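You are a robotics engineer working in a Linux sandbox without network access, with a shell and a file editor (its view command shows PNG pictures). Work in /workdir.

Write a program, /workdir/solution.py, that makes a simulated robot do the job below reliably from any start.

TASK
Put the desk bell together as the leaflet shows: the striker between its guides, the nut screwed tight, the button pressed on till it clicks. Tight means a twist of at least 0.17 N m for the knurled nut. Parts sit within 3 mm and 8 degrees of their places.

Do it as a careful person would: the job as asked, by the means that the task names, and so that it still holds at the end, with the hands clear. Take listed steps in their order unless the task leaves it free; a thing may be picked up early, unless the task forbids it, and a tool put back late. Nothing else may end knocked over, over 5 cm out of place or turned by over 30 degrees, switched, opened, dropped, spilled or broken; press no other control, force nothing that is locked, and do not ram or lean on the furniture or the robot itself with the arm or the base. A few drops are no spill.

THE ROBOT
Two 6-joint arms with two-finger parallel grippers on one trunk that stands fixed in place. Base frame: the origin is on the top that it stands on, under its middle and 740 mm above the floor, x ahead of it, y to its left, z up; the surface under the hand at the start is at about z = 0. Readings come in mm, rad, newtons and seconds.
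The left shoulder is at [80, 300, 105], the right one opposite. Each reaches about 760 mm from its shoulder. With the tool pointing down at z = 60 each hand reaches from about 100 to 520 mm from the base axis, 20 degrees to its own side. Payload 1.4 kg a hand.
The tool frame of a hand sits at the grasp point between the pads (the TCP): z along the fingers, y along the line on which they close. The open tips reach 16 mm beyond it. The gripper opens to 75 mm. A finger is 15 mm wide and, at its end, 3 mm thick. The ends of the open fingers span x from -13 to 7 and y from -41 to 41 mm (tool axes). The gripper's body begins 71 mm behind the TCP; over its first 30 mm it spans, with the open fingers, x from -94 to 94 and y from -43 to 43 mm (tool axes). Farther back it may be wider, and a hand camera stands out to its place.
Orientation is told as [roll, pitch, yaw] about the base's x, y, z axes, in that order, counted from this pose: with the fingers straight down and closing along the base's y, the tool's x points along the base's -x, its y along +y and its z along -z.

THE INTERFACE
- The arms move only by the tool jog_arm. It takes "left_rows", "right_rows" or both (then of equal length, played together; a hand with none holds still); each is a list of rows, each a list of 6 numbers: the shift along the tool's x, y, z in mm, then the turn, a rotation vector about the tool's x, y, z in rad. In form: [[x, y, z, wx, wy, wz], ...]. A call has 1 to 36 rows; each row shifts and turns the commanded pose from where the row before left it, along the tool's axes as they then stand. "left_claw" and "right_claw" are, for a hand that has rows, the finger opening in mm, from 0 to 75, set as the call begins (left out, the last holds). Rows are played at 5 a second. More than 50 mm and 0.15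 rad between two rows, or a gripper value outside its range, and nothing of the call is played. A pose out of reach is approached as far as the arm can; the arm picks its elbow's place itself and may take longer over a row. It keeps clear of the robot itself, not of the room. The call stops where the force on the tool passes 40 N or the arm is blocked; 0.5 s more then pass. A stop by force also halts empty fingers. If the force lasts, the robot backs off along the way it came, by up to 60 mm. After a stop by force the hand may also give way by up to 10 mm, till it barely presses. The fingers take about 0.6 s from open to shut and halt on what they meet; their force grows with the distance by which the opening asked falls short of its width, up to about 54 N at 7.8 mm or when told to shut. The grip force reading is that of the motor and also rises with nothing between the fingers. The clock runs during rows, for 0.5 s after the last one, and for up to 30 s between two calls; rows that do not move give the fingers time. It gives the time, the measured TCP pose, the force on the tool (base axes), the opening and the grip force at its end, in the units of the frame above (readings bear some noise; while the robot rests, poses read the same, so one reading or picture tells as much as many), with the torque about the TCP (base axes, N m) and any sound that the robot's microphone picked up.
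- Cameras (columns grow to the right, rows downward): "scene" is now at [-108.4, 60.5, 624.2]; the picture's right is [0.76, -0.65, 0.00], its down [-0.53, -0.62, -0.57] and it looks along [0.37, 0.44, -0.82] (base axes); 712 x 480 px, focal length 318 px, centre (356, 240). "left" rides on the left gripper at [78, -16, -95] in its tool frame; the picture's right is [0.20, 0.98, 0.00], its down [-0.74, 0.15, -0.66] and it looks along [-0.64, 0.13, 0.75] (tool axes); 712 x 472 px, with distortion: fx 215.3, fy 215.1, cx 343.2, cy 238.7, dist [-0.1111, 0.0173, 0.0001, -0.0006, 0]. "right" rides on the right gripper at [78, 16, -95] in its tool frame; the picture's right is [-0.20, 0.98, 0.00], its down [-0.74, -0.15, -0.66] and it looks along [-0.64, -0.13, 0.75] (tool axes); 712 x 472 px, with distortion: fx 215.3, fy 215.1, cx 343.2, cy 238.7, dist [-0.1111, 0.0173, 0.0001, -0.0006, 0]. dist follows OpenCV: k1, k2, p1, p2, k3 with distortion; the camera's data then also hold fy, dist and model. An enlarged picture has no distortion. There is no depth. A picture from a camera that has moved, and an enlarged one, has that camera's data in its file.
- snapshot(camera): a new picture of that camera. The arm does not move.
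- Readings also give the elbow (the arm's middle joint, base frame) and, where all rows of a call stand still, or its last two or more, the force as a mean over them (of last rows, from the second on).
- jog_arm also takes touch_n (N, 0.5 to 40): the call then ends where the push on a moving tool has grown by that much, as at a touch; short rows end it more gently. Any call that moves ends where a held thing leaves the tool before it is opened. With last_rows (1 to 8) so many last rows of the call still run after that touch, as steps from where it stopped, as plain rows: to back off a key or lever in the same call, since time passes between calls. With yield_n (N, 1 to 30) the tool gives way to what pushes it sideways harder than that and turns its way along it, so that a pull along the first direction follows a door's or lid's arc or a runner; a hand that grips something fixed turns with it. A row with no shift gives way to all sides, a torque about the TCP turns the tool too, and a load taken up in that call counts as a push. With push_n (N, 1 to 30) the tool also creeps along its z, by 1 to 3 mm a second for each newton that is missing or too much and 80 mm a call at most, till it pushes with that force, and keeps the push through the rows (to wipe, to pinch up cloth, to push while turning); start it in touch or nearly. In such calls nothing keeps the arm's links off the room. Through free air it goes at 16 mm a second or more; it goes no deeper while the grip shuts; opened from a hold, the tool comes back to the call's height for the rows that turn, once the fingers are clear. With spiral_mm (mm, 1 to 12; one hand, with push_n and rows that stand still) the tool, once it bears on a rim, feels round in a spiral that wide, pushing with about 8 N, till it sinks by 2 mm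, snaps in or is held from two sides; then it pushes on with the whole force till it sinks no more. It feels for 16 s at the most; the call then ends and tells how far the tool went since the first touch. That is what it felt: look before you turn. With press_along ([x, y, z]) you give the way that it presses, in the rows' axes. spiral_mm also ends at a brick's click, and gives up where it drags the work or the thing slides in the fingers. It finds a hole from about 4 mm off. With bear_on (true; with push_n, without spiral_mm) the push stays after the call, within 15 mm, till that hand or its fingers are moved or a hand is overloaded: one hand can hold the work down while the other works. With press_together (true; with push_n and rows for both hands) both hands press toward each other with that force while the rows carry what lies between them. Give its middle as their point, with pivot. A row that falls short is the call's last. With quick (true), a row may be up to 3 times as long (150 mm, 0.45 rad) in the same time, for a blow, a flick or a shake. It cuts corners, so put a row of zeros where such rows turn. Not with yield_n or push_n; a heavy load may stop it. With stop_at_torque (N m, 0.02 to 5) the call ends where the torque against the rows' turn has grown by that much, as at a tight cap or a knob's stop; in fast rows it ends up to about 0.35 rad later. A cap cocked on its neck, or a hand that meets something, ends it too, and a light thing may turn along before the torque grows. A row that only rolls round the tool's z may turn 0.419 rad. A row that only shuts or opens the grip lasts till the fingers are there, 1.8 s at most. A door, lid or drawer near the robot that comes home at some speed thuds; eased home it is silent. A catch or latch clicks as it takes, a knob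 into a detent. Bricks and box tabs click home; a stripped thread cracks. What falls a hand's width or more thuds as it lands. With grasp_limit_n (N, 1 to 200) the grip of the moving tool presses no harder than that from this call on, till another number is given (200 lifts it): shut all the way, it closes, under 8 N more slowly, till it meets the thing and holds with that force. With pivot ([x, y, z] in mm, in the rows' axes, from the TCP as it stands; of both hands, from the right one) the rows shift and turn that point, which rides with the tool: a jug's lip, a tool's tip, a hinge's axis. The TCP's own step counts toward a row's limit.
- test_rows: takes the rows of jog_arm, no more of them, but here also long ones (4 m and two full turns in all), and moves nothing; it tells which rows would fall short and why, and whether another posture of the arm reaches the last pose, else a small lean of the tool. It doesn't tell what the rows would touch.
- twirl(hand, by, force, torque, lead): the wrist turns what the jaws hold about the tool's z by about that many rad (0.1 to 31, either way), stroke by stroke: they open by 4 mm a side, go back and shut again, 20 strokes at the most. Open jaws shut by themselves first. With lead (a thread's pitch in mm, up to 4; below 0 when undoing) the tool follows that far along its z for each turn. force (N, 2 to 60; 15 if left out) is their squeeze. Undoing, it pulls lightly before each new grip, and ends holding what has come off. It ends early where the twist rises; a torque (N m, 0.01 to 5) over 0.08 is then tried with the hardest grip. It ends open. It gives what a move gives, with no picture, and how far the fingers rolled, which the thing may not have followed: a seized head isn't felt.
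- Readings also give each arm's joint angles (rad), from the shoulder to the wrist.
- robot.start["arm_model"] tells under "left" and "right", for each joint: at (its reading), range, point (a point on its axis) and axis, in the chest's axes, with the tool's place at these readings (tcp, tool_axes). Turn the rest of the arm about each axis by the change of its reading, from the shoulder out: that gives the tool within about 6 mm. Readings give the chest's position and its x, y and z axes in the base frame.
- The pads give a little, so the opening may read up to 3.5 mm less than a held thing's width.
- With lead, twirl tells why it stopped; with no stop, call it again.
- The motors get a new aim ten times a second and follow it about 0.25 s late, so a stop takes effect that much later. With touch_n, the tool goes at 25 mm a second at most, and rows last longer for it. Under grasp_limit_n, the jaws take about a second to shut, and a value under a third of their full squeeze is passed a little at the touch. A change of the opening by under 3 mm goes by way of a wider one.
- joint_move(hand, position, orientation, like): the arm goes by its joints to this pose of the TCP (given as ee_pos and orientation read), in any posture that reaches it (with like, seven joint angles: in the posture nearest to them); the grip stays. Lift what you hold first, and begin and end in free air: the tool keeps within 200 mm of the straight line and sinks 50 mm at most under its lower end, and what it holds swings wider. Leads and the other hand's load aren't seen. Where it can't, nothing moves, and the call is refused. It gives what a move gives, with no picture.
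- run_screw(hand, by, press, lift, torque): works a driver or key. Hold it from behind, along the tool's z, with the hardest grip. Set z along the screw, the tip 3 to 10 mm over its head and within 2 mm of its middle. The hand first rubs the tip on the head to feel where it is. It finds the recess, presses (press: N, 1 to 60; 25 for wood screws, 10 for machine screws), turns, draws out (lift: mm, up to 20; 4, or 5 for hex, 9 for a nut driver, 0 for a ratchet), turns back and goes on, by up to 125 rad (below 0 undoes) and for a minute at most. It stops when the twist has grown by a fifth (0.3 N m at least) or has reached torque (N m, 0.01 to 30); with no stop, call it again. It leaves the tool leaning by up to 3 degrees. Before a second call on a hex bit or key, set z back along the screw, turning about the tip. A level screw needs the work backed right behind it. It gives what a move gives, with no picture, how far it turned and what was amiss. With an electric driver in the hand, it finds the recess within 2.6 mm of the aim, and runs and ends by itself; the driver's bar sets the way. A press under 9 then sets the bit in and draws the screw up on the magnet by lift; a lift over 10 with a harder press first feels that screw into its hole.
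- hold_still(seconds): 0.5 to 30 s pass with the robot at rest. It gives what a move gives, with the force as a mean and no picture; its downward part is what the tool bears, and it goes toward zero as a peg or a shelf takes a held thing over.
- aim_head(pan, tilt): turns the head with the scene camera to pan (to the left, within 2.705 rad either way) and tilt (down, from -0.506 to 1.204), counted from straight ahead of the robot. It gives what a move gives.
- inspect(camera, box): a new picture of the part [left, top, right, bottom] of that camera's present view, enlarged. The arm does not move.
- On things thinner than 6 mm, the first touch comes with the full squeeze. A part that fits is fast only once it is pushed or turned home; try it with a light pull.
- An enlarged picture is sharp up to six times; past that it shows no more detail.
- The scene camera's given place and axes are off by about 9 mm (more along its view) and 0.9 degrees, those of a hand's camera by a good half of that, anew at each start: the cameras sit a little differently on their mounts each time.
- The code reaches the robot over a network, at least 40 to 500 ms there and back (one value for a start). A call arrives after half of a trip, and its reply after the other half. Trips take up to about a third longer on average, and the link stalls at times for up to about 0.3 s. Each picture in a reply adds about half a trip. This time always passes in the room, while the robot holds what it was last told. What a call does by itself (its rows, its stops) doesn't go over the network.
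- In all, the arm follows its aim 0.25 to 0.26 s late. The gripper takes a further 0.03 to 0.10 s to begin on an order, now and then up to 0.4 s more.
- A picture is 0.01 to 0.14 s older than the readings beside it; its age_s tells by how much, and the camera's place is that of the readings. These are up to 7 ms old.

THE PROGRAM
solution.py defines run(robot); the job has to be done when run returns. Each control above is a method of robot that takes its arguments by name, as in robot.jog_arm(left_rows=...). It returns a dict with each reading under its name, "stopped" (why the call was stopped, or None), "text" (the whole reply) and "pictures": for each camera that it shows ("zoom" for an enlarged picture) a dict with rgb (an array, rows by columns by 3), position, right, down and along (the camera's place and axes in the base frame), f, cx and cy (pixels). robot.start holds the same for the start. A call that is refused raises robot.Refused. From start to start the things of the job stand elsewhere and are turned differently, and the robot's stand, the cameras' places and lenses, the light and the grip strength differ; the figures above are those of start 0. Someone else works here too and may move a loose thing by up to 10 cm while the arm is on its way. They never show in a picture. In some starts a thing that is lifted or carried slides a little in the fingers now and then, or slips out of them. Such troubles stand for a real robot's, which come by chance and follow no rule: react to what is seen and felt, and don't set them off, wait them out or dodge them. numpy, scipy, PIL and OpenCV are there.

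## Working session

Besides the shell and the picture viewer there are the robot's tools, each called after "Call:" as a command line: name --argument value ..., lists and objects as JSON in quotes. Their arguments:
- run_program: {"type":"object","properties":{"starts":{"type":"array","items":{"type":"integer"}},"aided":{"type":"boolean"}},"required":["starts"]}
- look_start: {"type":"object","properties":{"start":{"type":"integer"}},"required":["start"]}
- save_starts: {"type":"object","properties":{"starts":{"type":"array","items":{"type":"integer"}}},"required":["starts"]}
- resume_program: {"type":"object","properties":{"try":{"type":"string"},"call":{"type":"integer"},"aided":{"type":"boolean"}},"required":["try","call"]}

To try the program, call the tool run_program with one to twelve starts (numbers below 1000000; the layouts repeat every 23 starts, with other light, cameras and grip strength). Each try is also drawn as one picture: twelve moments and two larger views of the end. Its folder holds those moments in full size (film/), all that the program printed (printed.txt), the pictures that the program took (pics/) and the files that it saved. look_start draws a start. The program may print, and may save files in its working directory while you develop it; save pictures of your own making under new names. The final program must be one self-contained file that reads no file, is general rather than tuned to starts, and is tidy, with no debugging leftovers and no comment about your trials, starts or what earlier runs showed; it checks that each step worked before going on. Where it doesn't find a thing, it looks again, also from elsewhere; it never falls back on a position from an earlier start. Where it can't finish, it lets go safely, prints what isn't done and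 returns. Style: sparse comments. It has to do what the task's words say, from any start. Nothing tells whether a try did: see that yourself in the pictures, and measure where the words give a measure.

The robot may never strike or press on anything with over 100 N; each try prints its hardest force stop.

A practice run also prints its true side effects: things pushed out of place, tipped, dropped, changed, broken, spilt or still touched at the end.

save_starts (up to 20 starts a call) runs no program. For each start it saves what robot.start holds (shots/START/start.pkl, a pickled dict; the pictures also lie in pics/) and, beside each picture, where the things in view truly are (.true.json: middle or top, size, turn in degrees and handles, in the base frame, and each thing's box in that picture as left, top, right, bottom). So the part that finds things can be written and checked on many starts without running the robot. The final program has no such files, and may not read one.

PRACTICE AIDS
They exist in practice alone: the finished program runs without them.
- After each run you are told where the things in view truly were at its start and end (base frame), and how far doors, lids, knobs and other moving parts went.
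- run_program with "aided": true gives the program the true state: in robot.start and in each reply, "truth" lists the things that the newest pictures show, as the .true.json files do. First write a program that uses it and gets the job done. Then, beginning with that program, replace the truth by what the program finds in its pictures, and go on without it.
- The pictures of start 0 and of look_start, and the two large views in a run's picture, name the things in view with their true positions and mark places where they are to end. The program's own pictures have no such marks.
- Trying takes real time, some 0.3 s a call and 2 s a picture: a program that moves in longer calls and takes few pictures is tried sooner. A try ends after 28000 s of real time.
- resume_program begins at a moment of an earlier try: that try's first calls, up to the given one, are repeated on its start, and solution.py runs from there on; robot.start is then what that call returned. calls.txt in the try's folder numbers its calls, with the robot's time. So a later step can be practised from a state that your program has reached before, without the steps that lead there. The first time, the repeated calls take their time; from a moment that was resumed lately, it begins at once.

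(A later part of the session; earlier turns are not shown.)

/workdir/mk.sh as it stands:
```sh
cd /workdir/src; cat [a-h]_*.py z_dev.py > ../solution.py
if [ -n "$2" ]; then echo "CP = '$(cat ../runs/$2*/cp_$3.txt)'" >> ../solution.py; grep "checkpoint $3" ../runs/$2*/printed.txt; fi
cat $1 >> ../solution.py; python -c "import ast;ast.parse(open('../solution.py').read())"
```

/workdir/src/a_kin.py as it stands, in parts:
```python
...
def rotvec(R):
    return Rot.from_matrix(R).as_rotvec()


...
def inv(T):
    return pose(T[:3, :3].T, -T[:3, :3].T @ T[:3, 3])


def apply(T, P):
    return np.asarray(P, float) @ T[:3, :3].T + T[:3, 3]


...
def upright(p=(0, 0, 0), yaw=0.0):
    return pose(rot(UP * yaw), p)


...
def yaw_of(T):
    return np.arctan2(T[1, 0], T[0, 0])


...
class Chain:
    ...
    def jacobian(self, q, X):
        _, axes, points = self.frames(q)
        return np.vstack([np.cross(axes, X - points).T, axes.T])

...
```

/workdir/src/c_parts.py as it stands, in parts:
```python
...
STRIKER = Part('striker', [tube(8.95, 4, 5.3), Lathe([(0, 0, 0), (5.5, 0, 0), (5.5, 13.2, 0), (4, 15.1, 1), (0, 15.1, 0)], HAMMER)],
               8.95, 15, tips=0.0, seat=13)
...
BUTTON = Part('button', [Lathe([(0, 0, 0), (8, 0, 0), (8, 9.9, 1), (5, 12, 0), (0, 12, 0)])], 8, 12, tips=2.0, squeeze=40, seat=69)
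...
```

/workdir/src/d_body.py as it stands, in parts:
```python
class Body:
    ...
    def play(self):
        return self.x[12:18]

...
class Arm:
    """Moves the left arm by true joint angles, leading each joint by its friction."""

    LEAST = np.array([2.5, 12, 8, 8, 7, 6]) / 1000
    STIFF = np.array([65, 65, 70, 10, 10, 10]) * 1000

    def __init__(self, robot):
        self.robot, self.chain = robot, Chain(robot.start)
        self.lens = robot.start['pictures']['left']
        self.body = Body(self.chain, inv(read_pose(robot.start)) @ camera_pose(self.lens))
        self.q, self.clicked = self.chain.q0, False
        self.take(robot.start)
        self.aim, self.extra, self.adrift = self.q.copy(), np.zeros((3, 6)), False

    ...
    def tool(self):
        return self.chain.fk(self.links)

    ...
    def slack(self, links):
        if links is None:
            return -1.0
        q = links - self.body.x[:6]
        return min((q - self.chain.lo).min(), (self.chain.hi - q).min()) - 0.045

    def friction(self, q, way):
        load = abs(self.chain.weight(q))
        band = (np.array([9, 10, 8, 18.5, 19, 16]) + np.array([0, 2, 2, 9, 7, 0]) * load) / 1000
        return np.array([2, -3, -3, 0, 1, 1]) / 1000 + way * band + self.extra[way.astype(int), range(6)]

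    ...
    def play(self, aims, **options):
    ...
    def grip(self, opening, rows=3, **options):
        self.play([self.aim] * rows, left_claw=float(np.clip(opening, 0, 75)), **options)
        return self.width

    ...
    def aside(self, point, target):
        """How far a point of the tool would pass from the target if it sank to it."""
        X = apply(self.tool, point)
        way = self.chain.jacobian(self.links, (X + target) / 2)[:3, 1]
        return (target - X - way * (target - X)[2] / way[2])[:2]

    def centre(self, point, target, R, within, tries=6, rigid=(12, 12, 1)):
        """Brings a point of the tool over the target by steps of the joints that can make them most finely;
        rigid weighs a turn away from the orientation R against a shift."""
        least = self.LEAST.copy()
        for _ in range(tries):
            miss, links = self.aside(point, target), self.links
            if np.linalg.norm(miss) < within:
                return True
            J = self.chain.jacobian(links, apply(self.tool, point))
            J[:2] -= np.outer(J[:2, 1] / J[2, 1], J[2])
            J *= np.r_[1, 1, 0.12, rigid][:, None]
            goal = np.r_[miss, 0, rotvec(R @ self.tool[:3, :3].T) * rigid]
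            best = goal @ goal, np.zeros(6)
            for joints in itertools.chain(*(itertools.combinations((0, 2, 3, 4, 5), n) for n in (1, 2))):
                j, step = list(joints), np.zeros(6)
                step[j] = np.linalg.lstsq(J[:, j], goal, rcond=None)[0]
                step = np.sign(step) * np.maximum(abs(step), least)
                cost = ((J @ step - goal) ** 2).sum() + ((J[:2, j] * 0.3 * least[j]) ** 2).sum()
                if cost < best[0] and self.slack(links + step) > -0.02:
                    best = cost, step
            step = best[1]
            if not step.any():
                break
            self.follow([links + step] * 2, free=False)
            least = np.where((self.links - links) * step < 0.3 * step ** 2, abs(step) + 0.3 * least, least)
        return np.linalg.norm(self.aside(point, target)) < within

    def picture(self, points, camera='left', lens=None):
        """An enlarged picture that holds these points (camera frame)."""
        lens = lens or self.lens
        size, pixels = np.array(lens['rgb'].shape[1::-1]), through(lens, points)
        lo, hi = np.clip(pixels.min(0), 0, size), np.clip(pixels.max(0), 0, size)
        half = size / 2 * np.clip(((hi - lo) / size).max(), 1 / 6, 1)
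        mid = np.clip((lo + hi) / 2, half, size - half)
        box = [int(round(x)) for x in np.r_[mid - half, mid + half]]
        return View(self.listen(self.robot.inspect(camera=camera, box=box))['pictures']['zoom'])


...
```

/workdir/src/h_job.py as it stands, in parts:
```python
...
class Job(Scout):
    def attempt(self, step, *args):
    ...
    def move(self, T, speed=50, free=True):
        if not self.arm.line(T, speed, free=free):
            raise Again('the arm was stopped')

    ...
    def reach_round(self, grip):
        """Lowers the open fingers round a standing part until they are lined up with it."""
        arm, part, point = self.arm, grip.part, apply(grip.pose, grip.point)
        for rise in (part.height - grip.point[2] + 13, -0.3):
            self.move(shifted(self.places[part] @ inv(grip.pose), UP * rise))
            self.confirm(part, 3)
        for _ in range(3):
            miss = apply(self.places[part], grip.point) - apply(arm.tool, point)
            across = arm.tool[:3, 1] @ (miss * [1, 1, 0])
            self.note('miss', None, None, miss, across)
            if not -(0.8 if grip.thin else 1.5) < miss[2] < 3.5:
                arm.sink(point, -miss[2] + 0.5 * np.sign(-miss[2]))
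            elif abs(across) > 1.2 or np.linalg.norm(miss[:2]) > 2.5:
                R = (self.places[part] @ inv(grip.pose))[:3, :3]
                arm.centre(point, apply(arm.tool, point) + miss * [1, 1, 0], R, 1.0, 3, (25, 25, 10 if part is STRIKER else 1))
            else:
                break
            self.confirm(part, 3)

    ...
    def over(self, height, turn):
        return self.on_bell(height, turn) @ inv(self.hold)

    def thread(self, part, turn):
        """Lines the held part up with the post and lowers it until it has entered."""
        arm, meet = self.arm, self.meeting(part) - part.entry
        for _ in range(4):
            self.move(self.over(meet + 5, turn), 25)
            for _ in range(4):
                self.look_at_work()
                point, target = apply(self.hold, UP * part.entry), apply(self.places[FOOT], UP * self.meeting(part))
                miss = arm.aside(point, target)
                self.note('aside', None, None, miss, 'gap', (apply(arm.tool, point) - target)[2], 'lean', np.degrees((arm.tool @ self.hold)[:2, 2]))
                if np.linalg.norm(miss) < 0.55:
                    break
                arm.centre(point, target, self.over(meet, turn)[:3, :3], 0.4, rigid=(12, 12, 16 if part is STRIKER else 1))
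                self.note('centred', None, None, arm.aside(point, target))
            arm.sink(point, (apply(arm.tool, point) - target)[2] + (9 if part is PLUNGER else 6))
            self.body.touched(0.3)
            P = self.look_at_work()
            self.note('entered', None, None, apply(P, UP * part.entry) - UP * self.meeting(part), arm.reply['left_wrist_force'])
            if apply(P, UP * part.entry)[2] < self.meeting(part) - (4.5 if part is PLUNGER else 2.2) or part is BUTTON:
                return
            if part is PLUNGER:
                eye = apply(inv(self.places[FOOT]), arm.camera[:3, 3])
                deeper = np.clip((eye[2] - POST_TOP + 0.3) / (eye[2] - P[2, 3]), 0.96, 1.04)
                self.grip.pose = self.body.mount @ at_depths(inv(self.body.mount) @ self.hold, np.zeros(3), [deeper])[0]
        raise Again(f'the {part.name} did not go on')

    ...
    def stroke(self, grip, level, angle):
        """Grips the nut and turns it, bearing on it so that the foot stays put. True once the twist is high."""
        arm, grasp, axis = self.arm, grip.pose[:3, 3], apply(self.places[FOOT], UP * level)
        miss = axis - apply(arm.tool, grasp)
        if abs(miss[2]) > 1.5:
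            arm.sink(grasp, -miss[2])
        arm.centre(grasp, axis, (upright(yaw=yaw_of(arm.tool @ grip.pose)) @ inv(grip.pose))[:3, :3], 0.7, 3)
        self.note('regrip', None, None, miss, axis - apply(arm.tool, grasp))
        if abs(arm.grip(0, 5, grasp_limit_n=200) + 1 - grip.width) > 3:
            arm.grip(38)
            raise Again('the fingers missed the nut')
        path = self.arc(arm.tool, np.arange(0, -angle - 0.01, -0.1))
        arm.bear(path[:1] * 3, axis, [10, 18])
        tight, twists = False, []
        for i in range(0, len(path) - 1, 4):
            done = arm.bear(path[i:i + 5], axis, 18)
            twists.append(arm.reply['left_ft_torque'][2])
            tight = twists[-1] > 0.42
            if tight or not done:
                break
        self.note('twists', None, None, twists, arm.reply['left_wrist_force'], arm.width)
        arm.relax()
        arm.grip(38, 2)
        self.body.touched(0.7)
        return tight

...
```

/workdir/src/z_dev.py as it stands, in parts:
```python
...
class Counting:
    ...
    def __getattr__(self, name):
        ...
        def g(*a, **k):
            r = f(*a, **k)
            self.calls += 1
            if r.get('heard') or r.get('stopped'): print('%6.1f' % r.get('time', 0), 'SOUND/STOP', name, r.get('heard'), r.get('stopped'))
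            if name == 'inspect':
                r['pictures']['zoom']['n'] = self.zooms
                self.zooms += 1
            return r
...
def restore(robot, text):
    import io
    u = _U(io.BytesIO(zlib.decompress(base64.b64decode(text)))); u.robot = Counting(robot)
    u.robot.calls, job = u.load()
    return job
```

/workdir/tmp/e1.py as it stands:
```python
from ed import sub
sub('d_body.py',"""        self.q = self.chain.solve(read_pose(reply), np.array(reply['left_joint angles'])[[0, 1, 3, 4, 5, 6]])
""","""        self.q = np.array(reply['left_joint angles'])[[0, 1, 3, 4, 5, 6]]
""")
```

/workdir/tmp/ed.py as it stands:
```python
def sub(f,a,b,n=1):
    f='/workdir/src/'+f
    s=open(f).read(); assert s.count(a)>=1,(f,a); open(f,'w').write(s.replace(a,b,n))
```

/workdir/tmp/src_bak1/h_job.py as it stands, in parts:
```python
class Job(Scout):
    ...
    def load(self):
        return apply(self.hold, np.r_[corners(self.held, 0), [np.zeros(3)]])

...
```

View /workdir/tmp/a.png

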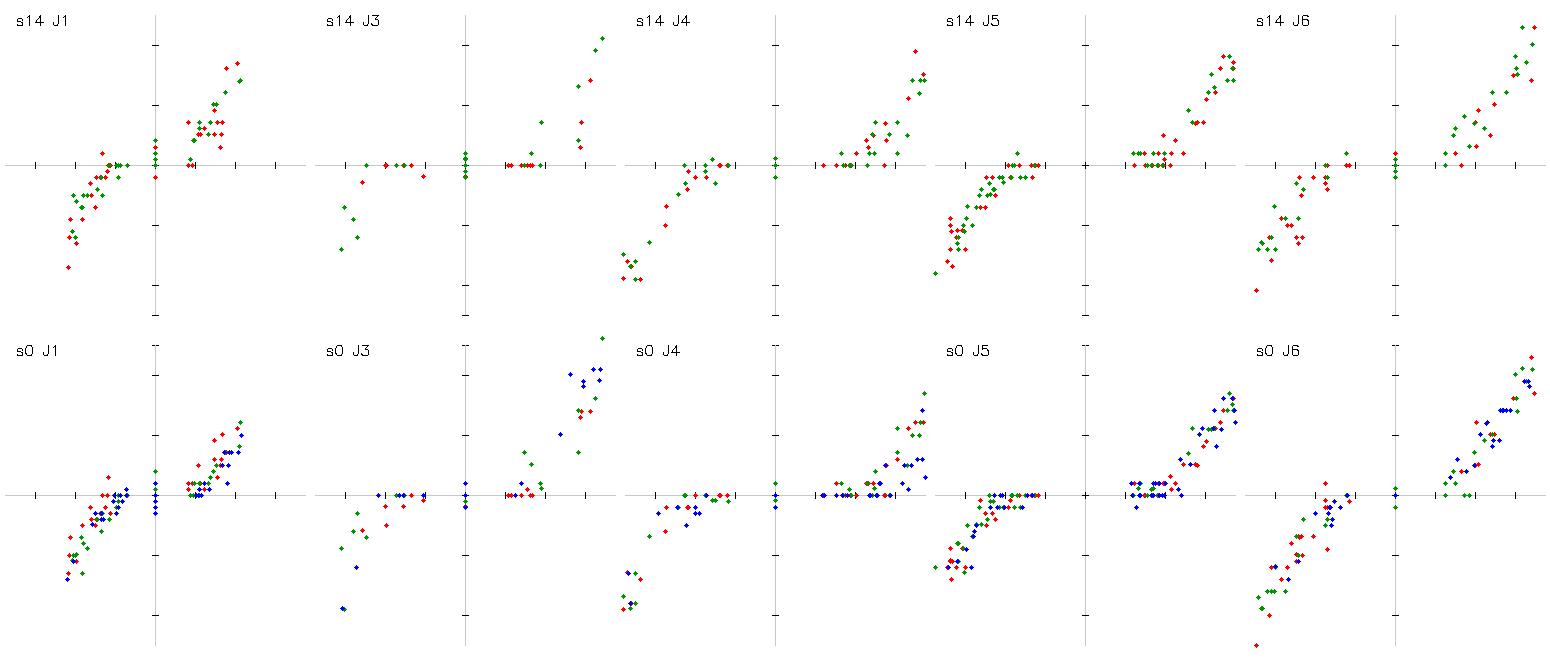

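```bash
cd /workdir && cat > tmp/e2.py <<'EOF'
from ed import sub
import re
exec(open('/workdir/tmp/e1.py').read())
s=open('/workdir/src/d_body.py').read()
a=s.index('    def centre(self'); b=s.index('    def picture(self')
s=s[:a]+'''    def nudge(self, step):
        """Tugs joints a little way against their friction, then leaves all of them slack."""
        before, way = self.q, np.sign(step).astype(int)
        tug = before + step + self.friction(before, way) + self.stick[way, range(6)]
        self.play([tug] * 3 * bool(way.any()) + [before + step + self.friction(before, 0 * way)])
        short = np.clip(before + step - self.q, -0.005, 0.005)
        self.stick[way, range(6)] = np.clip(self.stick[way, range(6)] + 0.5 * short * abs(way), -0.015, 0.015)

    def centre(self, point, target, within, R=None):
        """Brings a point of the tool over the target with the wrist; given R, it turns the tool to that heading too."""
        for _ in range(12):
            miss = np.r_[self.aside(point, target), 0 if R is None else rotvec(R @ self.tool[:3, :3].T)[2]]
            if np.linalg.norm(miss[:2]) < within and abs(miss[2]) < 0.02:
                return True
            J = self.chain.jacobian(self.links, apply(self.tool, point))
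            J[:2] -= np.outer(J[:2, 1] / J[2, 1], J[2])
            step, n = np.zeros(6), 2 + (abs(miss[2]) >= 0.02)
            step[3:3 + n] = np.clip(np.linalg.lstsq(J[[0, 1, 5][:n], 3:3 + n], miss[:n], rcond=None)[0], -0.06, 0.06)
            if self.slack(self.links + step) < -0.03:
                break
            self.nudge(step * (abs(step) > within / 400))
        return False

'''+s[b:]
s=s.replace("    LEAST = np.array([2.5, 12, 8, 8, 7, 6]) / 1000\n","")
s=s.replace("self.aim, self.extra, self.adrift = self.q.copy(), np.zeros((3, 6)), False","self.aim, self.adrift = self.q.copy(), False\n        self.extra, self.stick = np.zeros((2, 3, 6))")
open('/workdir/src/d_body.py','w').write(s)
f='h_job.py'
sub(f,"""                R = (self.places[part] @ inv(grip.pose))[:3, :3]
                arm.centre(point, apply(arm.tool, point) + miss * [1, 1, 0], R, 1.0, 3, (25, 25, 10 if part is STRIKER else 1))
""","""                arm.centre(point, apply(arm.tool, point) + miss * [1, 1, 0], 0.8)
""")
sub(f,"""        arm.centre(grasp, axis, (upright(yaw=yaw_of(arm.tool @ grip.pose)) @ inv(grip.pose))[:3, :3], 0.7, 3)
""","""        arm.centre(grasp, np.r_[axis[:2], apply(arm.tool, grasp)[2]], 0.6)
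""")
sub(f,"""            self.move(self.over(meet + 5, turn), 25)
            for _ in range(4):
""","""            self.move(self.over(meet + 5, turn), 25)
            arm.nudge(np.zeros(6))
            for _ in range(5):
""")
sub(f,"""                arm.centre(point, target, self.over(meet, turn)[:3, :3], 0.4, rigid=(12, 12, 16 if part is STRIKER else 1))
                self.note('centred', None, None, arm.aside(point, target))
""","""                arm.centre(point, target, 0.35, self.over(meet, turn)[:3, :3] if part is STRIKER else None)
                self.note('centred', None, None, arm.aside(point, target))
            else:
                continue
""")
sub('z_dev.py',"""            if name == 'inspect':""","""            if name == 'jog_arm' and 'out of reach' in r['text']: print('REACH', [l for l in r['text'].split('\\n') if 'reach' in l])
            if name == 'inspect':""")
sub('z_dev.py',"""    u.robot.calls, job = u.load()
""","""    u.robot.calls, job = u.load()
    job.arm.__dict__.setdefault('stick', np.zeros((3, 6)))
""")
EOF
./py tmp/e2.py; cat > src/t10.py <<'EOF'
_follow = Arm.follow
def follow(self, path, free=True, **o):
    r = _follow(self, path, free, **o)
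    if not r:
        print('PATH', np.array(path)[::3], 'q', self.q, 'tool', self.tool[:3, 3])
    return r
Arm.follow = follow
def run(robot):
    job = restore(robot, CP)
    print(job.arm.chain.lo, job.arm.chain.hi, job.body.x[:6])
    job.attempt(job.fit, BUTTON)
    job.attempt(job.fit, BUTTON)
EOF
sh mk.sh t10.py 040_start1/ beforebutton 2>&1 | tail -1;  sed -i 's#\$2\*/#$2/#g' mk.sh; sh mk.sh t10.py 040_start1 beforebutton
```

```text
grep: ../runs/040_start1/*/printed.txt: No such file or directory
checkpoint beforebutton after call 494
```

Call:
resume_program --try "040_start1" --call 494

```text
start 1: the program ran to its end; ended at 629 s after 45 calls; force stops 0; side effects: none; picture: runs/044_start1/film.png
truly, at the start (base frame, mm): bell foot middle [280.0, 373.0, 28.0], turned -81.0 degrees; bell striker middle [419.0, 412.0, 8.0], turned 60.0 degrees; bell spacer middle [530.0, 391.0, 11.0], turned -171.0 degrees; bell gong middle [242.0, 221.0, 14.0], turned 153.0 degrees; bell plunger middle [578.0, 538.0, 36.0], turned -152.0 degrees; knurled nut middle [311.0, 278.0, 5.0], turned -50.0 degrees; bell button middle [144.0, 317.0, 6.0], turned -152.0 degrees; bell parts board middle [534.0, 515.0, 13.0], turned -152.0 degrees
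truly, at the end (base frame, mm): bell foot middle [277.0, 373.0, 28.0], turned -84.0 degrees; bell striker middle [278.0, 365.0, 20.0], turned -85.0 degrees; bell gong middle [278.0, 373.0, 31.0], turned -81.0 degrees; bell plunger middle [277.0, 373.0, 48.0], turned 132.0 degrees; knurled nut middle [277.0, 373.0, 50.0], turned 42.0 degrees; bell button middle [144.0, 317.0, 6.0], turned -152.0 degrees; bell parts board middle [535.0, 515.0, 13.0], turned -152.0 degrees
[-2.58 -1.54  0.03 -1.54  0.03 -2.06] [3.02 2.06 3.05 1.54 3.11 2.06] [ 0.    0.   -0.01  0.03  0.    0.03]
REACH ["left hand out of reach, approached as far as the arm can: row 3 (row 3: the arm would meet the robot's body; short by 6.0 mm and 0.0 rad)"]
PATH [[-0.61 -0.29  2.18  1.14  1.07 -1.4 ]
 [-0.61 -0.29  1.93  1.29  1.37 -1.4 ]
 [-0.61 -0.3   1.75  1.4   1.57 -1.4 ]
 [-0.61 -0.3   1.75  1.4   1.57 -1.33]
 [-0.61 -0.3   1.75  1.4   1.57 -1.11]
 [-0.61 -0.3   1.75  1.4   1.57 -0.78]
 [-0.61 -0.3   1.75  1.4   1.57 -0.38]
 [-0.61 -0.3   1.75  1.4   1.57  0.03]
 [-0.61 -0.3   1.75  1.4   1.57  0.41]
 [-0.61 -0.3   1.75  1.4   1.57  0.71]
 [-0.61 -0.3   1.75  1.4   1.57  0.88]
 [-0.61 -0.33  1.79  1.4   1.58  0.91]
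 [-0.61 -0.61  2.18  1.45  1.63  0.91]] q [-0.63 -0.7   2.29  1.44  1.64  0.86] tool [142.68 333.34 117.22]
 619.2 AGAIN the arm was stopped on its way
 620.8 [1] button 0.832 True [135.99 317.06  -0.03] -0.000 moved [-4.29 -1.64 -0.03] sur 1.130 scale 0.992
 622.0 grip button -0.300 16 False [-0.64 -0.22  2.56  1.09  1.47  0.33]
REACH ["left hand out of reach, approached as far as the arm can: row 6 (row 6: the arm would meet the robot's body; short by 4.0 mm and 0.087 rad)"]
PATH [[-0.54 -0.6   2.29  1.4   1.65  0.97]
 [-0.59 -0.48  2.3   1.42  1.56  0.66]
 [-0.63 -0.35  2.32  1.45  1.48  0.36]
 [-0.64 -0.33  2.38  1.38  1.47  0.33]] q [-0.61 -0.41  2.3   1.41  1.51  0.49] tool [146.54 323.09  97.8 ]
 628.5 AGAIN the arm was stopped on its way
```

```bash
cd /workdir && grep -n "def nudge\|def centre\|stick" src/d_body.py && sed -n 15,26p runs/040_start14/printed.txt | cut -c1-220 && grep -n "94.9\|95.8" runs/040_start14/calls.txt; awk '$2>84 && $2<97' runs/040_start14/calls.txt | tr '\n' ';'; grep "checkpoint" runs/040_start14/printed.txt runs/040_start8/printed.txt
```

```text
85:        self.extra, self.stick = np.zeros((2, 3, 6))
225:    def nudge(self, step):
228:        tug = before + step + self.friction(before, way) + self.stick[way, range(6)]
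231:        self.stick[way, range(6)] = np.clip(self.stick[way, range(6)] + 0.5 * short * abs(way), -0.015, 0.015)
233:    def centre(self, point, target, within, R=None):
  66.8 [8] foot 0.723 True [104.68 119.28   0.01] -158.785 moved [-0.1   1.09  0.01] sur 7.207 scale 1.000
  71.0 [9] foot 0.714 True [104.69 119.15   0.01] -158.791 moved [ 0.01 -0.13  0.  ] sur 5.501 scale 1.004
  74.2 [10] foot 0.744 True [104.79 118.96   0.01] -158.699 moved [ 0.1  -0.19  0.  ] sur 3.257 scale 1.003
  74.2 body 7 [ -0.86   7.01  -4.32  22.1   32.87   9.1    0.     0.12   2.5    8.75   7.64   0.   357.59  32.32  81.34 101.63  89.48  40.57   0.17   0.65   1.17   0.7   -1.     0.16   0.74  -1.24  -0.69]
  85.3 found left spacer 0.755 [ 93.17 474.61  -0.  ] -0.001
checkpoint beforestriker after call 72
  94.9 SOUND/STOP jog_arm None stopped in row 25 (left hand): the arm was blocked (arm near the robot's body); the commanded pose is now the measured one
  95.8 AGAIN the arm was stopped on its way
  97.6 [11] striker 0.604 True [ -0.17 234.81   0.  ] 148.983 moved [-4.88 -5.33  0.  ] sur 0.013 scale 1.001
  99.2 grip striker 0 11.000 False [ 2.29 -0.52  2.62  1.05  1.57  0.47]
 177.4 [12] striker 0.549 True [ -1.64 235.32   0.1 ] 148.675 moved [-1.47  0.51  0.09] sur 15.173 scale 1.017
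 179.4 [13] striker 0.641 True [ -1.7  235.79   0.15] 148.829 moved [-0.06  0.47  0.05] sur 4.725 scale 1.015
75:75 94.9 s jog_arm
76:76 95.8 s joint_move
874:874 594.9 s inspect
1095:1095 864.8 s jog_arm
1169:1169 995.8 s jog_arm
63 85.3 s jog_arm;64 85.5 s inspect;65 85.9 s inspect;66 86.3 s inspect;67 86.7 s inspect;68 87.1 s inspect;69 87.6 s inspect;70 88.0 s inspect;71 88.5 s inspect;72 88.9 s inspect;73 89.2 s test_rows;74 89.3 s test_rows;75 94.9 s jog_arm;76 95.8 s joint_move;77 96.0 s test_rows;78 96.1 s test_rows;79 96.3 s test_rows;runs/040_start14/printed.txt:checkpoint beforestriker after call 72
runs/040_start14/printed.txt:checkpoint beforespacer after call 572
runs/040_start14/printed.txt:checkpoint beforewasher after call 611
runs/040_start14/printed.txt:checkpoint beforegong after call 682
runs/040_start14/printed.txt:checkpoint beforenut after call 866
runs/040_start14/printed.txt:checkpoint beforeplunger after call 1222
runs/040_start14/printed.txt:checkpoint beforebutton after call 1268
runs/040_start8/printed.txt:checkpoint beforestriker after call 51
runs/040_start8/printed.txt:checkpoint beforespacer after call 107
runs/040_start8/printed.txt:checkpoint beforewasher after call 142
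runs/040_start8/printed.txt:checkpoint beforegong after call 175
runs/040_start8/printed.txt:checkpoint beforenut after call 300
runs/040_start8/printed.txt:checkpoint beforeplunger after call 496
runs/040_start8/printed.txt:checkpoint beforebutton after call 530
```

```bash
cd /workdir && f=$(ls runs/*/reach.pkl | tail -1); ./py -c "
import pickle
o=pickle.load(open('$f','rb'))
for k in (0,40,200): print(repr(o[k][5]))
"; sed -n '/def allows/,/def follow/p' src/d_body.py; grep -n "twists\|regrip\|on bell nut" runs/040_start0/printed.txt runs/040_start1/printed.txt runs/040_start8/printed.txt | cut -d: -f3- | cut -c1-140
```

```text
"left hand would fall short: row 19, 20, 21, 22, 23, 24, 25 (row 19: the arm would meet the robot's body; short by 5.0 mm and 0.0 rad; no clear posture reaches the last pose from here)"
"left hand would fall short: row 20, 21, 22, 23, 24, 25 (row 20: the arm would meet the robot's body; short by 13.0 mm and 0.0 rad; no clear posture reaches the last pose from here)"
'left hand would fall short: row 1, 2, 3, 4, 5, 6, 7, 20, 21, 22, 23, 24, 25 (row 1: joint 4 at its end (1 is at the shoulder); short by 44.0 mm and 0.419 rad; no clear posture reaches the last pose from here)'
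    def allows(self, path, lead_in=0):
        """Whether the robot would play a path of true angles, where that comes near its base."""
        poses = [self.chain.fk(q) for q in [self.aim] + [links - self.body.offset(links) for links in path]]
        if min(self.chain.polar(T[:3, 3])[0] for T in poses[1 + lead_in:]) > 240:
            return True
        rows = [np.r_[D[:3, 3], rotvec(D[:3, :3])].tolist() for D in (inv(A) @ B for A, B in zip(poses, poses[1:]))]
        short = self.listen(self.robot.test_rows(left_rows=rows)).get('left hand would fall short', '')
        return all(int(row) <= lead_in for row in re.findall(r'\d+', short.split('(')[0]))

    def follow(self, path, free=True, **options):
 286.4 [110] on bell nut 0.838 [ 0.    0.   49.81] [ 0.23 -0.23 50.18] [-0.49 -0.39  0.  ]
 292.6 [113] on bell nut 0.813 [ 0.03  0.08 50.06] [ 0.28 -0.03 50.29] [-0.42 -0.75 -0.  ]
 297.9 regrip [-0.91  0.46 -1.88] [-0.74  0.51 -1.01]
 316.0 twists [0.05, 0.08, 0.09, 0.08, 0.09, 0.09, 0.07, 0.1, 0.09, 0.07, 0.05] [2.1, -0.3, 19.0] 23.500
 330.1 [116] on bell nut 0.816 [ 0.01  0.02 49.14] [ 0.4  -0.13 49.58] [-0.24 -0.67  0.  ]
 333.1 regrip [-1.71  0.34  0.13] [-0.4   0.28  0.02]
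 351.4 twists [0.08, 0.07, 0.06, 0.07, 0.04, 0.05, 0.04, 0.09, 0.02, 0.09, 0.06] [1.4, -0.7, 19.4] 22.800
 365.6 [119] on bell nut 0.829 [-0.01 -0.03 48.28] [ 0.41 -0.17 48.77] [-0.14 -0.63 -0.  ]
 367.5 regrip [-1.24 -1.11 -0.14] [-0.24 -0.48 -0.04]
 386.4 twists [0.05, 0.08, 0.07, 0.08, 0.07, 0.06, 0.09, 0.08, 0.04, 0.09, 0.09] [0.8, -0.4, 18.3] 23.800
 400.5 [122] on bell nut 0.836 [-0.  -0.  47.4] [ 0.46 -0.17 47.96] [-0.24 -0.58  0.  ]
 403.5 regrip [-1.45 -0.74 -0.09] [-0.16  0.1   0.12]
 421.6 twists [0.07, 0.07, 0.08, 0.05, 0.11, 0.05, 0.07, 0.06, 0.04, 0.05, 0.06] [2.0, 0.4, 18.6] 22.800
 435.6 [125] on bell nut 0.855 [ 0.    0.01 46.55] [ 0.45 -0.14 47.09] [-0.13 -0.64 -0.  ]
 438.5 regrip [-1.23 -2.21  0.48] [-0.01  0.66  0.34]
 456.6 twists [0.11, 0.08, 0.06, 0.1, 0.07, 0.06, 0.1, 0.08, 0.08, 0.04, 0.06] [2.6, 0.7, 19.9] 23.800
 470.9 [128] on bell nut 0.810 [-0.   -0.01 45.7 ] [ 0.46 -0.17 46.26] [-0.18 -0.64  0.  ]
 472.7 regrip [-1.34 -1.07  1.09] [-0.24 -0.06  1.1 ]
 491.1 twists [0.09, 0.07, 0.05, 0.08, 0.09, 0.12, 0.13, 0.09, 0.09, 0.13, 0.16] [1.4, -0.9, 19.3] 22.800
 505.3 [131] on bell nut 0.831 [-0.   -0.01 44.8 ] [ 0.41 -0.14 45.33] [-0.08 -0.43  0.  ]
 508.4 regrip [-1.15 -0.96  1.62] [-0.56 -0.28 -0.38]
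 515.7 twists [0.11, 0.21, 0.59] [-2.7, -0.6, 20.7] 23.800
 519.4 [133] on bell nut 0.837 [ 0.01  0.   44.4 ] [ 0.06 -0.3  44.9 ] [-0.08 -0.24  0.  ]
 298.9 [116] on bell nut 0.774 [-0.01  0.01 50.1 ] [ 0.01  0.05 50.07] [ 0.4  -0.31  0.  ]
 305.6 [119] on bell nut 0.788 [-0.04  0.03 50.05] [ 0.11  0.27 50.3 ] [ 0.6  -0.23  0.  ]
 305.6 regrip [-0.53 -0.08 -1.32] [-0.53 -0.08 -1.32]
 325.2 twists [0.08, 0.12, 0.07, 0.06, 0.06, 0.06, 0.06, 0.04, 0.09, 0.06, 0.1] [2.0, -0.1, 17.9] 23.200
 339.5 [122] on bell nut 0.783 [ 0.01 -0.01 49.19] [ 0.31  0.39 49.71] [ 0.47 -0.3   0.  ]
 341.4 regrip [ 1.63  0.6  -0.21] [0.07 0.19 0.03]
 359.9 twists [0.07, 0.07, 0.11, 0.03, 0.09, 0.07, 0.09, 0.11, 0.07, 0.07, 0.08] [1.6, 0.2, 17.2] 23.000
 374.0 [125] on bell nut 0.805 [ 0.02 -0.02 48.28] [ 0.28  0.36 48.76] [ 0.5  -0.27  0.  ]
 377.9 regrip [ 1.42 -0.48 -0.06] [ 0.2  -0.36 -0.06]
 396.1 twists [0.09, 0.05, 0.07, 0.08, 0.08, 0.1, 0.1, 0.12, 0.09, 0.11, 0.09] [2.4, -0.2, 17.1] 23.800
 410.4 [128] on bell nut 0.767 [-0.    0.   47.43] [ 0.28  0.36 47.94] [ 0.32 -0.38 -0.  ]
 414.4 regrip [ 2.15 -0.09 -0.38] [ 2.8   0.48 -0.64]
 432.6 twists [0.05, 0.1, 0.08, 0.1, 0.1, 0.07, 0.09, 0.08, 0.13, 0.08, 0.11] [2.1, 1.6, 18.7] 23.000
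 446.7 [131] on bell nut 0.771 [ 0.03 -0.02 46.54] [ 0.31  0.38 47.1 ] [ 0.32 -0.18 -0.  ]
 450.6 regrip [ 0.92 -0.36 -0.92] [ 0.34 -0.98 -1.09]
 469.1 twists [0.07, 0.09, 0.09, 0.05, 0.09, 0.07, 0.07, 0.13, 0.1, 0.05, 0.04] [1.8, 1.8, 17.5] 23.200
 483.6 [134] on bell nut 0.779 [ 0.01 -0.01 45.68] [ 0.19  0.25 46.06] [ 0.15 -0.13 -0.  ]
 487.5 regrip [ 1.96 -2.51 -1.03] [-0.01 -0.66 -1.65]
 505.8 twists [0.05, 0.04, 0.05, 0.08, 0.09, 0.08, 0.07, 0.09, 0.11, 0.15, 0.18] [2.0, 1.0, 17.7] 23.800
 520.0 [137] on bell nut 0.804 [ 0.   -0.   44.83] [ 0.11  0.16 45.08] [ 0.06  0.01 -0.  ]
 521.8 regrip [ 0.33 -1.92 -1.03] [-0.89 -0.1  -0.91]
 526.1 twists [0.43] [-1.9, -1.6, 15.6] 23.200
 529.8 [139] on bell nut 0.737 [-0.01  0.02 44.49] [ 0.09  0.11 44.69] [0.18 0.07 0.  ]
 469.1 [129] on bell nut 0.765 [ 0.01  0.01 49.94] [-0.05  0.03 49.83] [-0.22  0.12 -0.  ]
 486.2 [132] on bell nut 0.833 [-0.01 -0.03 49.88] [-0.46  0.09 50.37] [0.15 0.66 0.  ]
 490.3 regrip [ 1.71  1.09 -1.77] [0.66 0.36 0.79]
 512.0 twists [0.11, 0.07, 0.08, 0.07, 0.07, 0.06, 0.07, 0.03, 0.03, 0.07, 0.06] [1.8, -2.5, 18.4] 23.700
 527.6 [135] on bell nut 0.825 [-0.   -0.01 48.99] [-0.19  0.05 49.14] [ 0.24  0.65 -0.  ]
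 530.1 regrip [ 2.23 -0.71 -0.81] [ 0.11  0.13 -0.82]
 551.9 twists [0.08, 0.04, 0.07, 0.06, 0.03, 0.05, 0.08, 0.08, 0.05, 0.05, 0.07] [-0.8, -2.6, 18.0] 23.100
 567.4 [138] on bell nut 0.855 [ 0.    0.   48.09] [-0.32  0.08 48.41] [0.1  0.55 0.  ]
 569.8 regrip [ 1.53 -0.13 -0.77] [-0.1   0.78 -0.57]
 591.8 twists [0.12, 0.07, 0.05, 0.07, 0.09, 0.05, 0.06, 0.05, 0.06, 0.05, 0.04] [0.4, -2.0, 19.0] 23.700
 607.5 [141] on bell nut 0.835 [-0.   -0.01 47.23] [-0.27  0.05 47.48] [0.07 0.63 0.  ]
 610.0 regrip [ 2.04  0.24 -0.62] [ 0.49  0.26 -0.51]
 632.2 twists [0.07, 0.07, 0.1, 0.08, 0.06, 0.02, 0.07, 0.06, 0.08, 0.07, 0.05] [0.5, -2.0, 18.5] 23.100
 647.6 [144] on bell nut 0.844 [ 0.    0.01 46.34] [-0.29  0.08 46.65] [ 0.08  0.47 -0.  ]
 652.6 regrip [ 0.75 -0.92  0.81] [-0.17  0.21  0.6 ]
 674.4 twists [0.07, 0.07, 0.09, 0.08, 0.04, 0.05, 0.05, 0.02, 0.06, 0.05, 0.14] [0.4, -1.8, 18.9] 23.700
 689.9 [147] on bell nut 0.850 [-0.   -0.01 45.5 ] [-0.35  0.08 45.88] [ 0.19  0.55 -0.  ]
 694.9 regrip [ 2.25  0.25 -0.74] [ 0.85  1.04 -0.55]
 717.1 twists [0.06, 0.05, 0.03, 0.07, 0.11, 0.06, 0.08, 0.03, 0.05, 0.05, 0.05] [0.0, -1.3, 18.6] 22.800
 732.7 [150] on bell nut 0.866 [ 0.    0.01 44.58] [-0.24  0.07 44.85] [ 0.08  0.39 -0.  ]
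 737.9 regrip [-0.15 -1.55  0.53] [-0.36 -0.61  0.53]
 746.6 twists [0.09, 0.26, 0.61] [-1.6, 4.0, 18.2] 23.700
 750.8 [152] on bell nut 0.816 [-0.01 -0.   44.43] [-0.03 -0.08 44.33] [-0.1   0.24 -0.  ]
```

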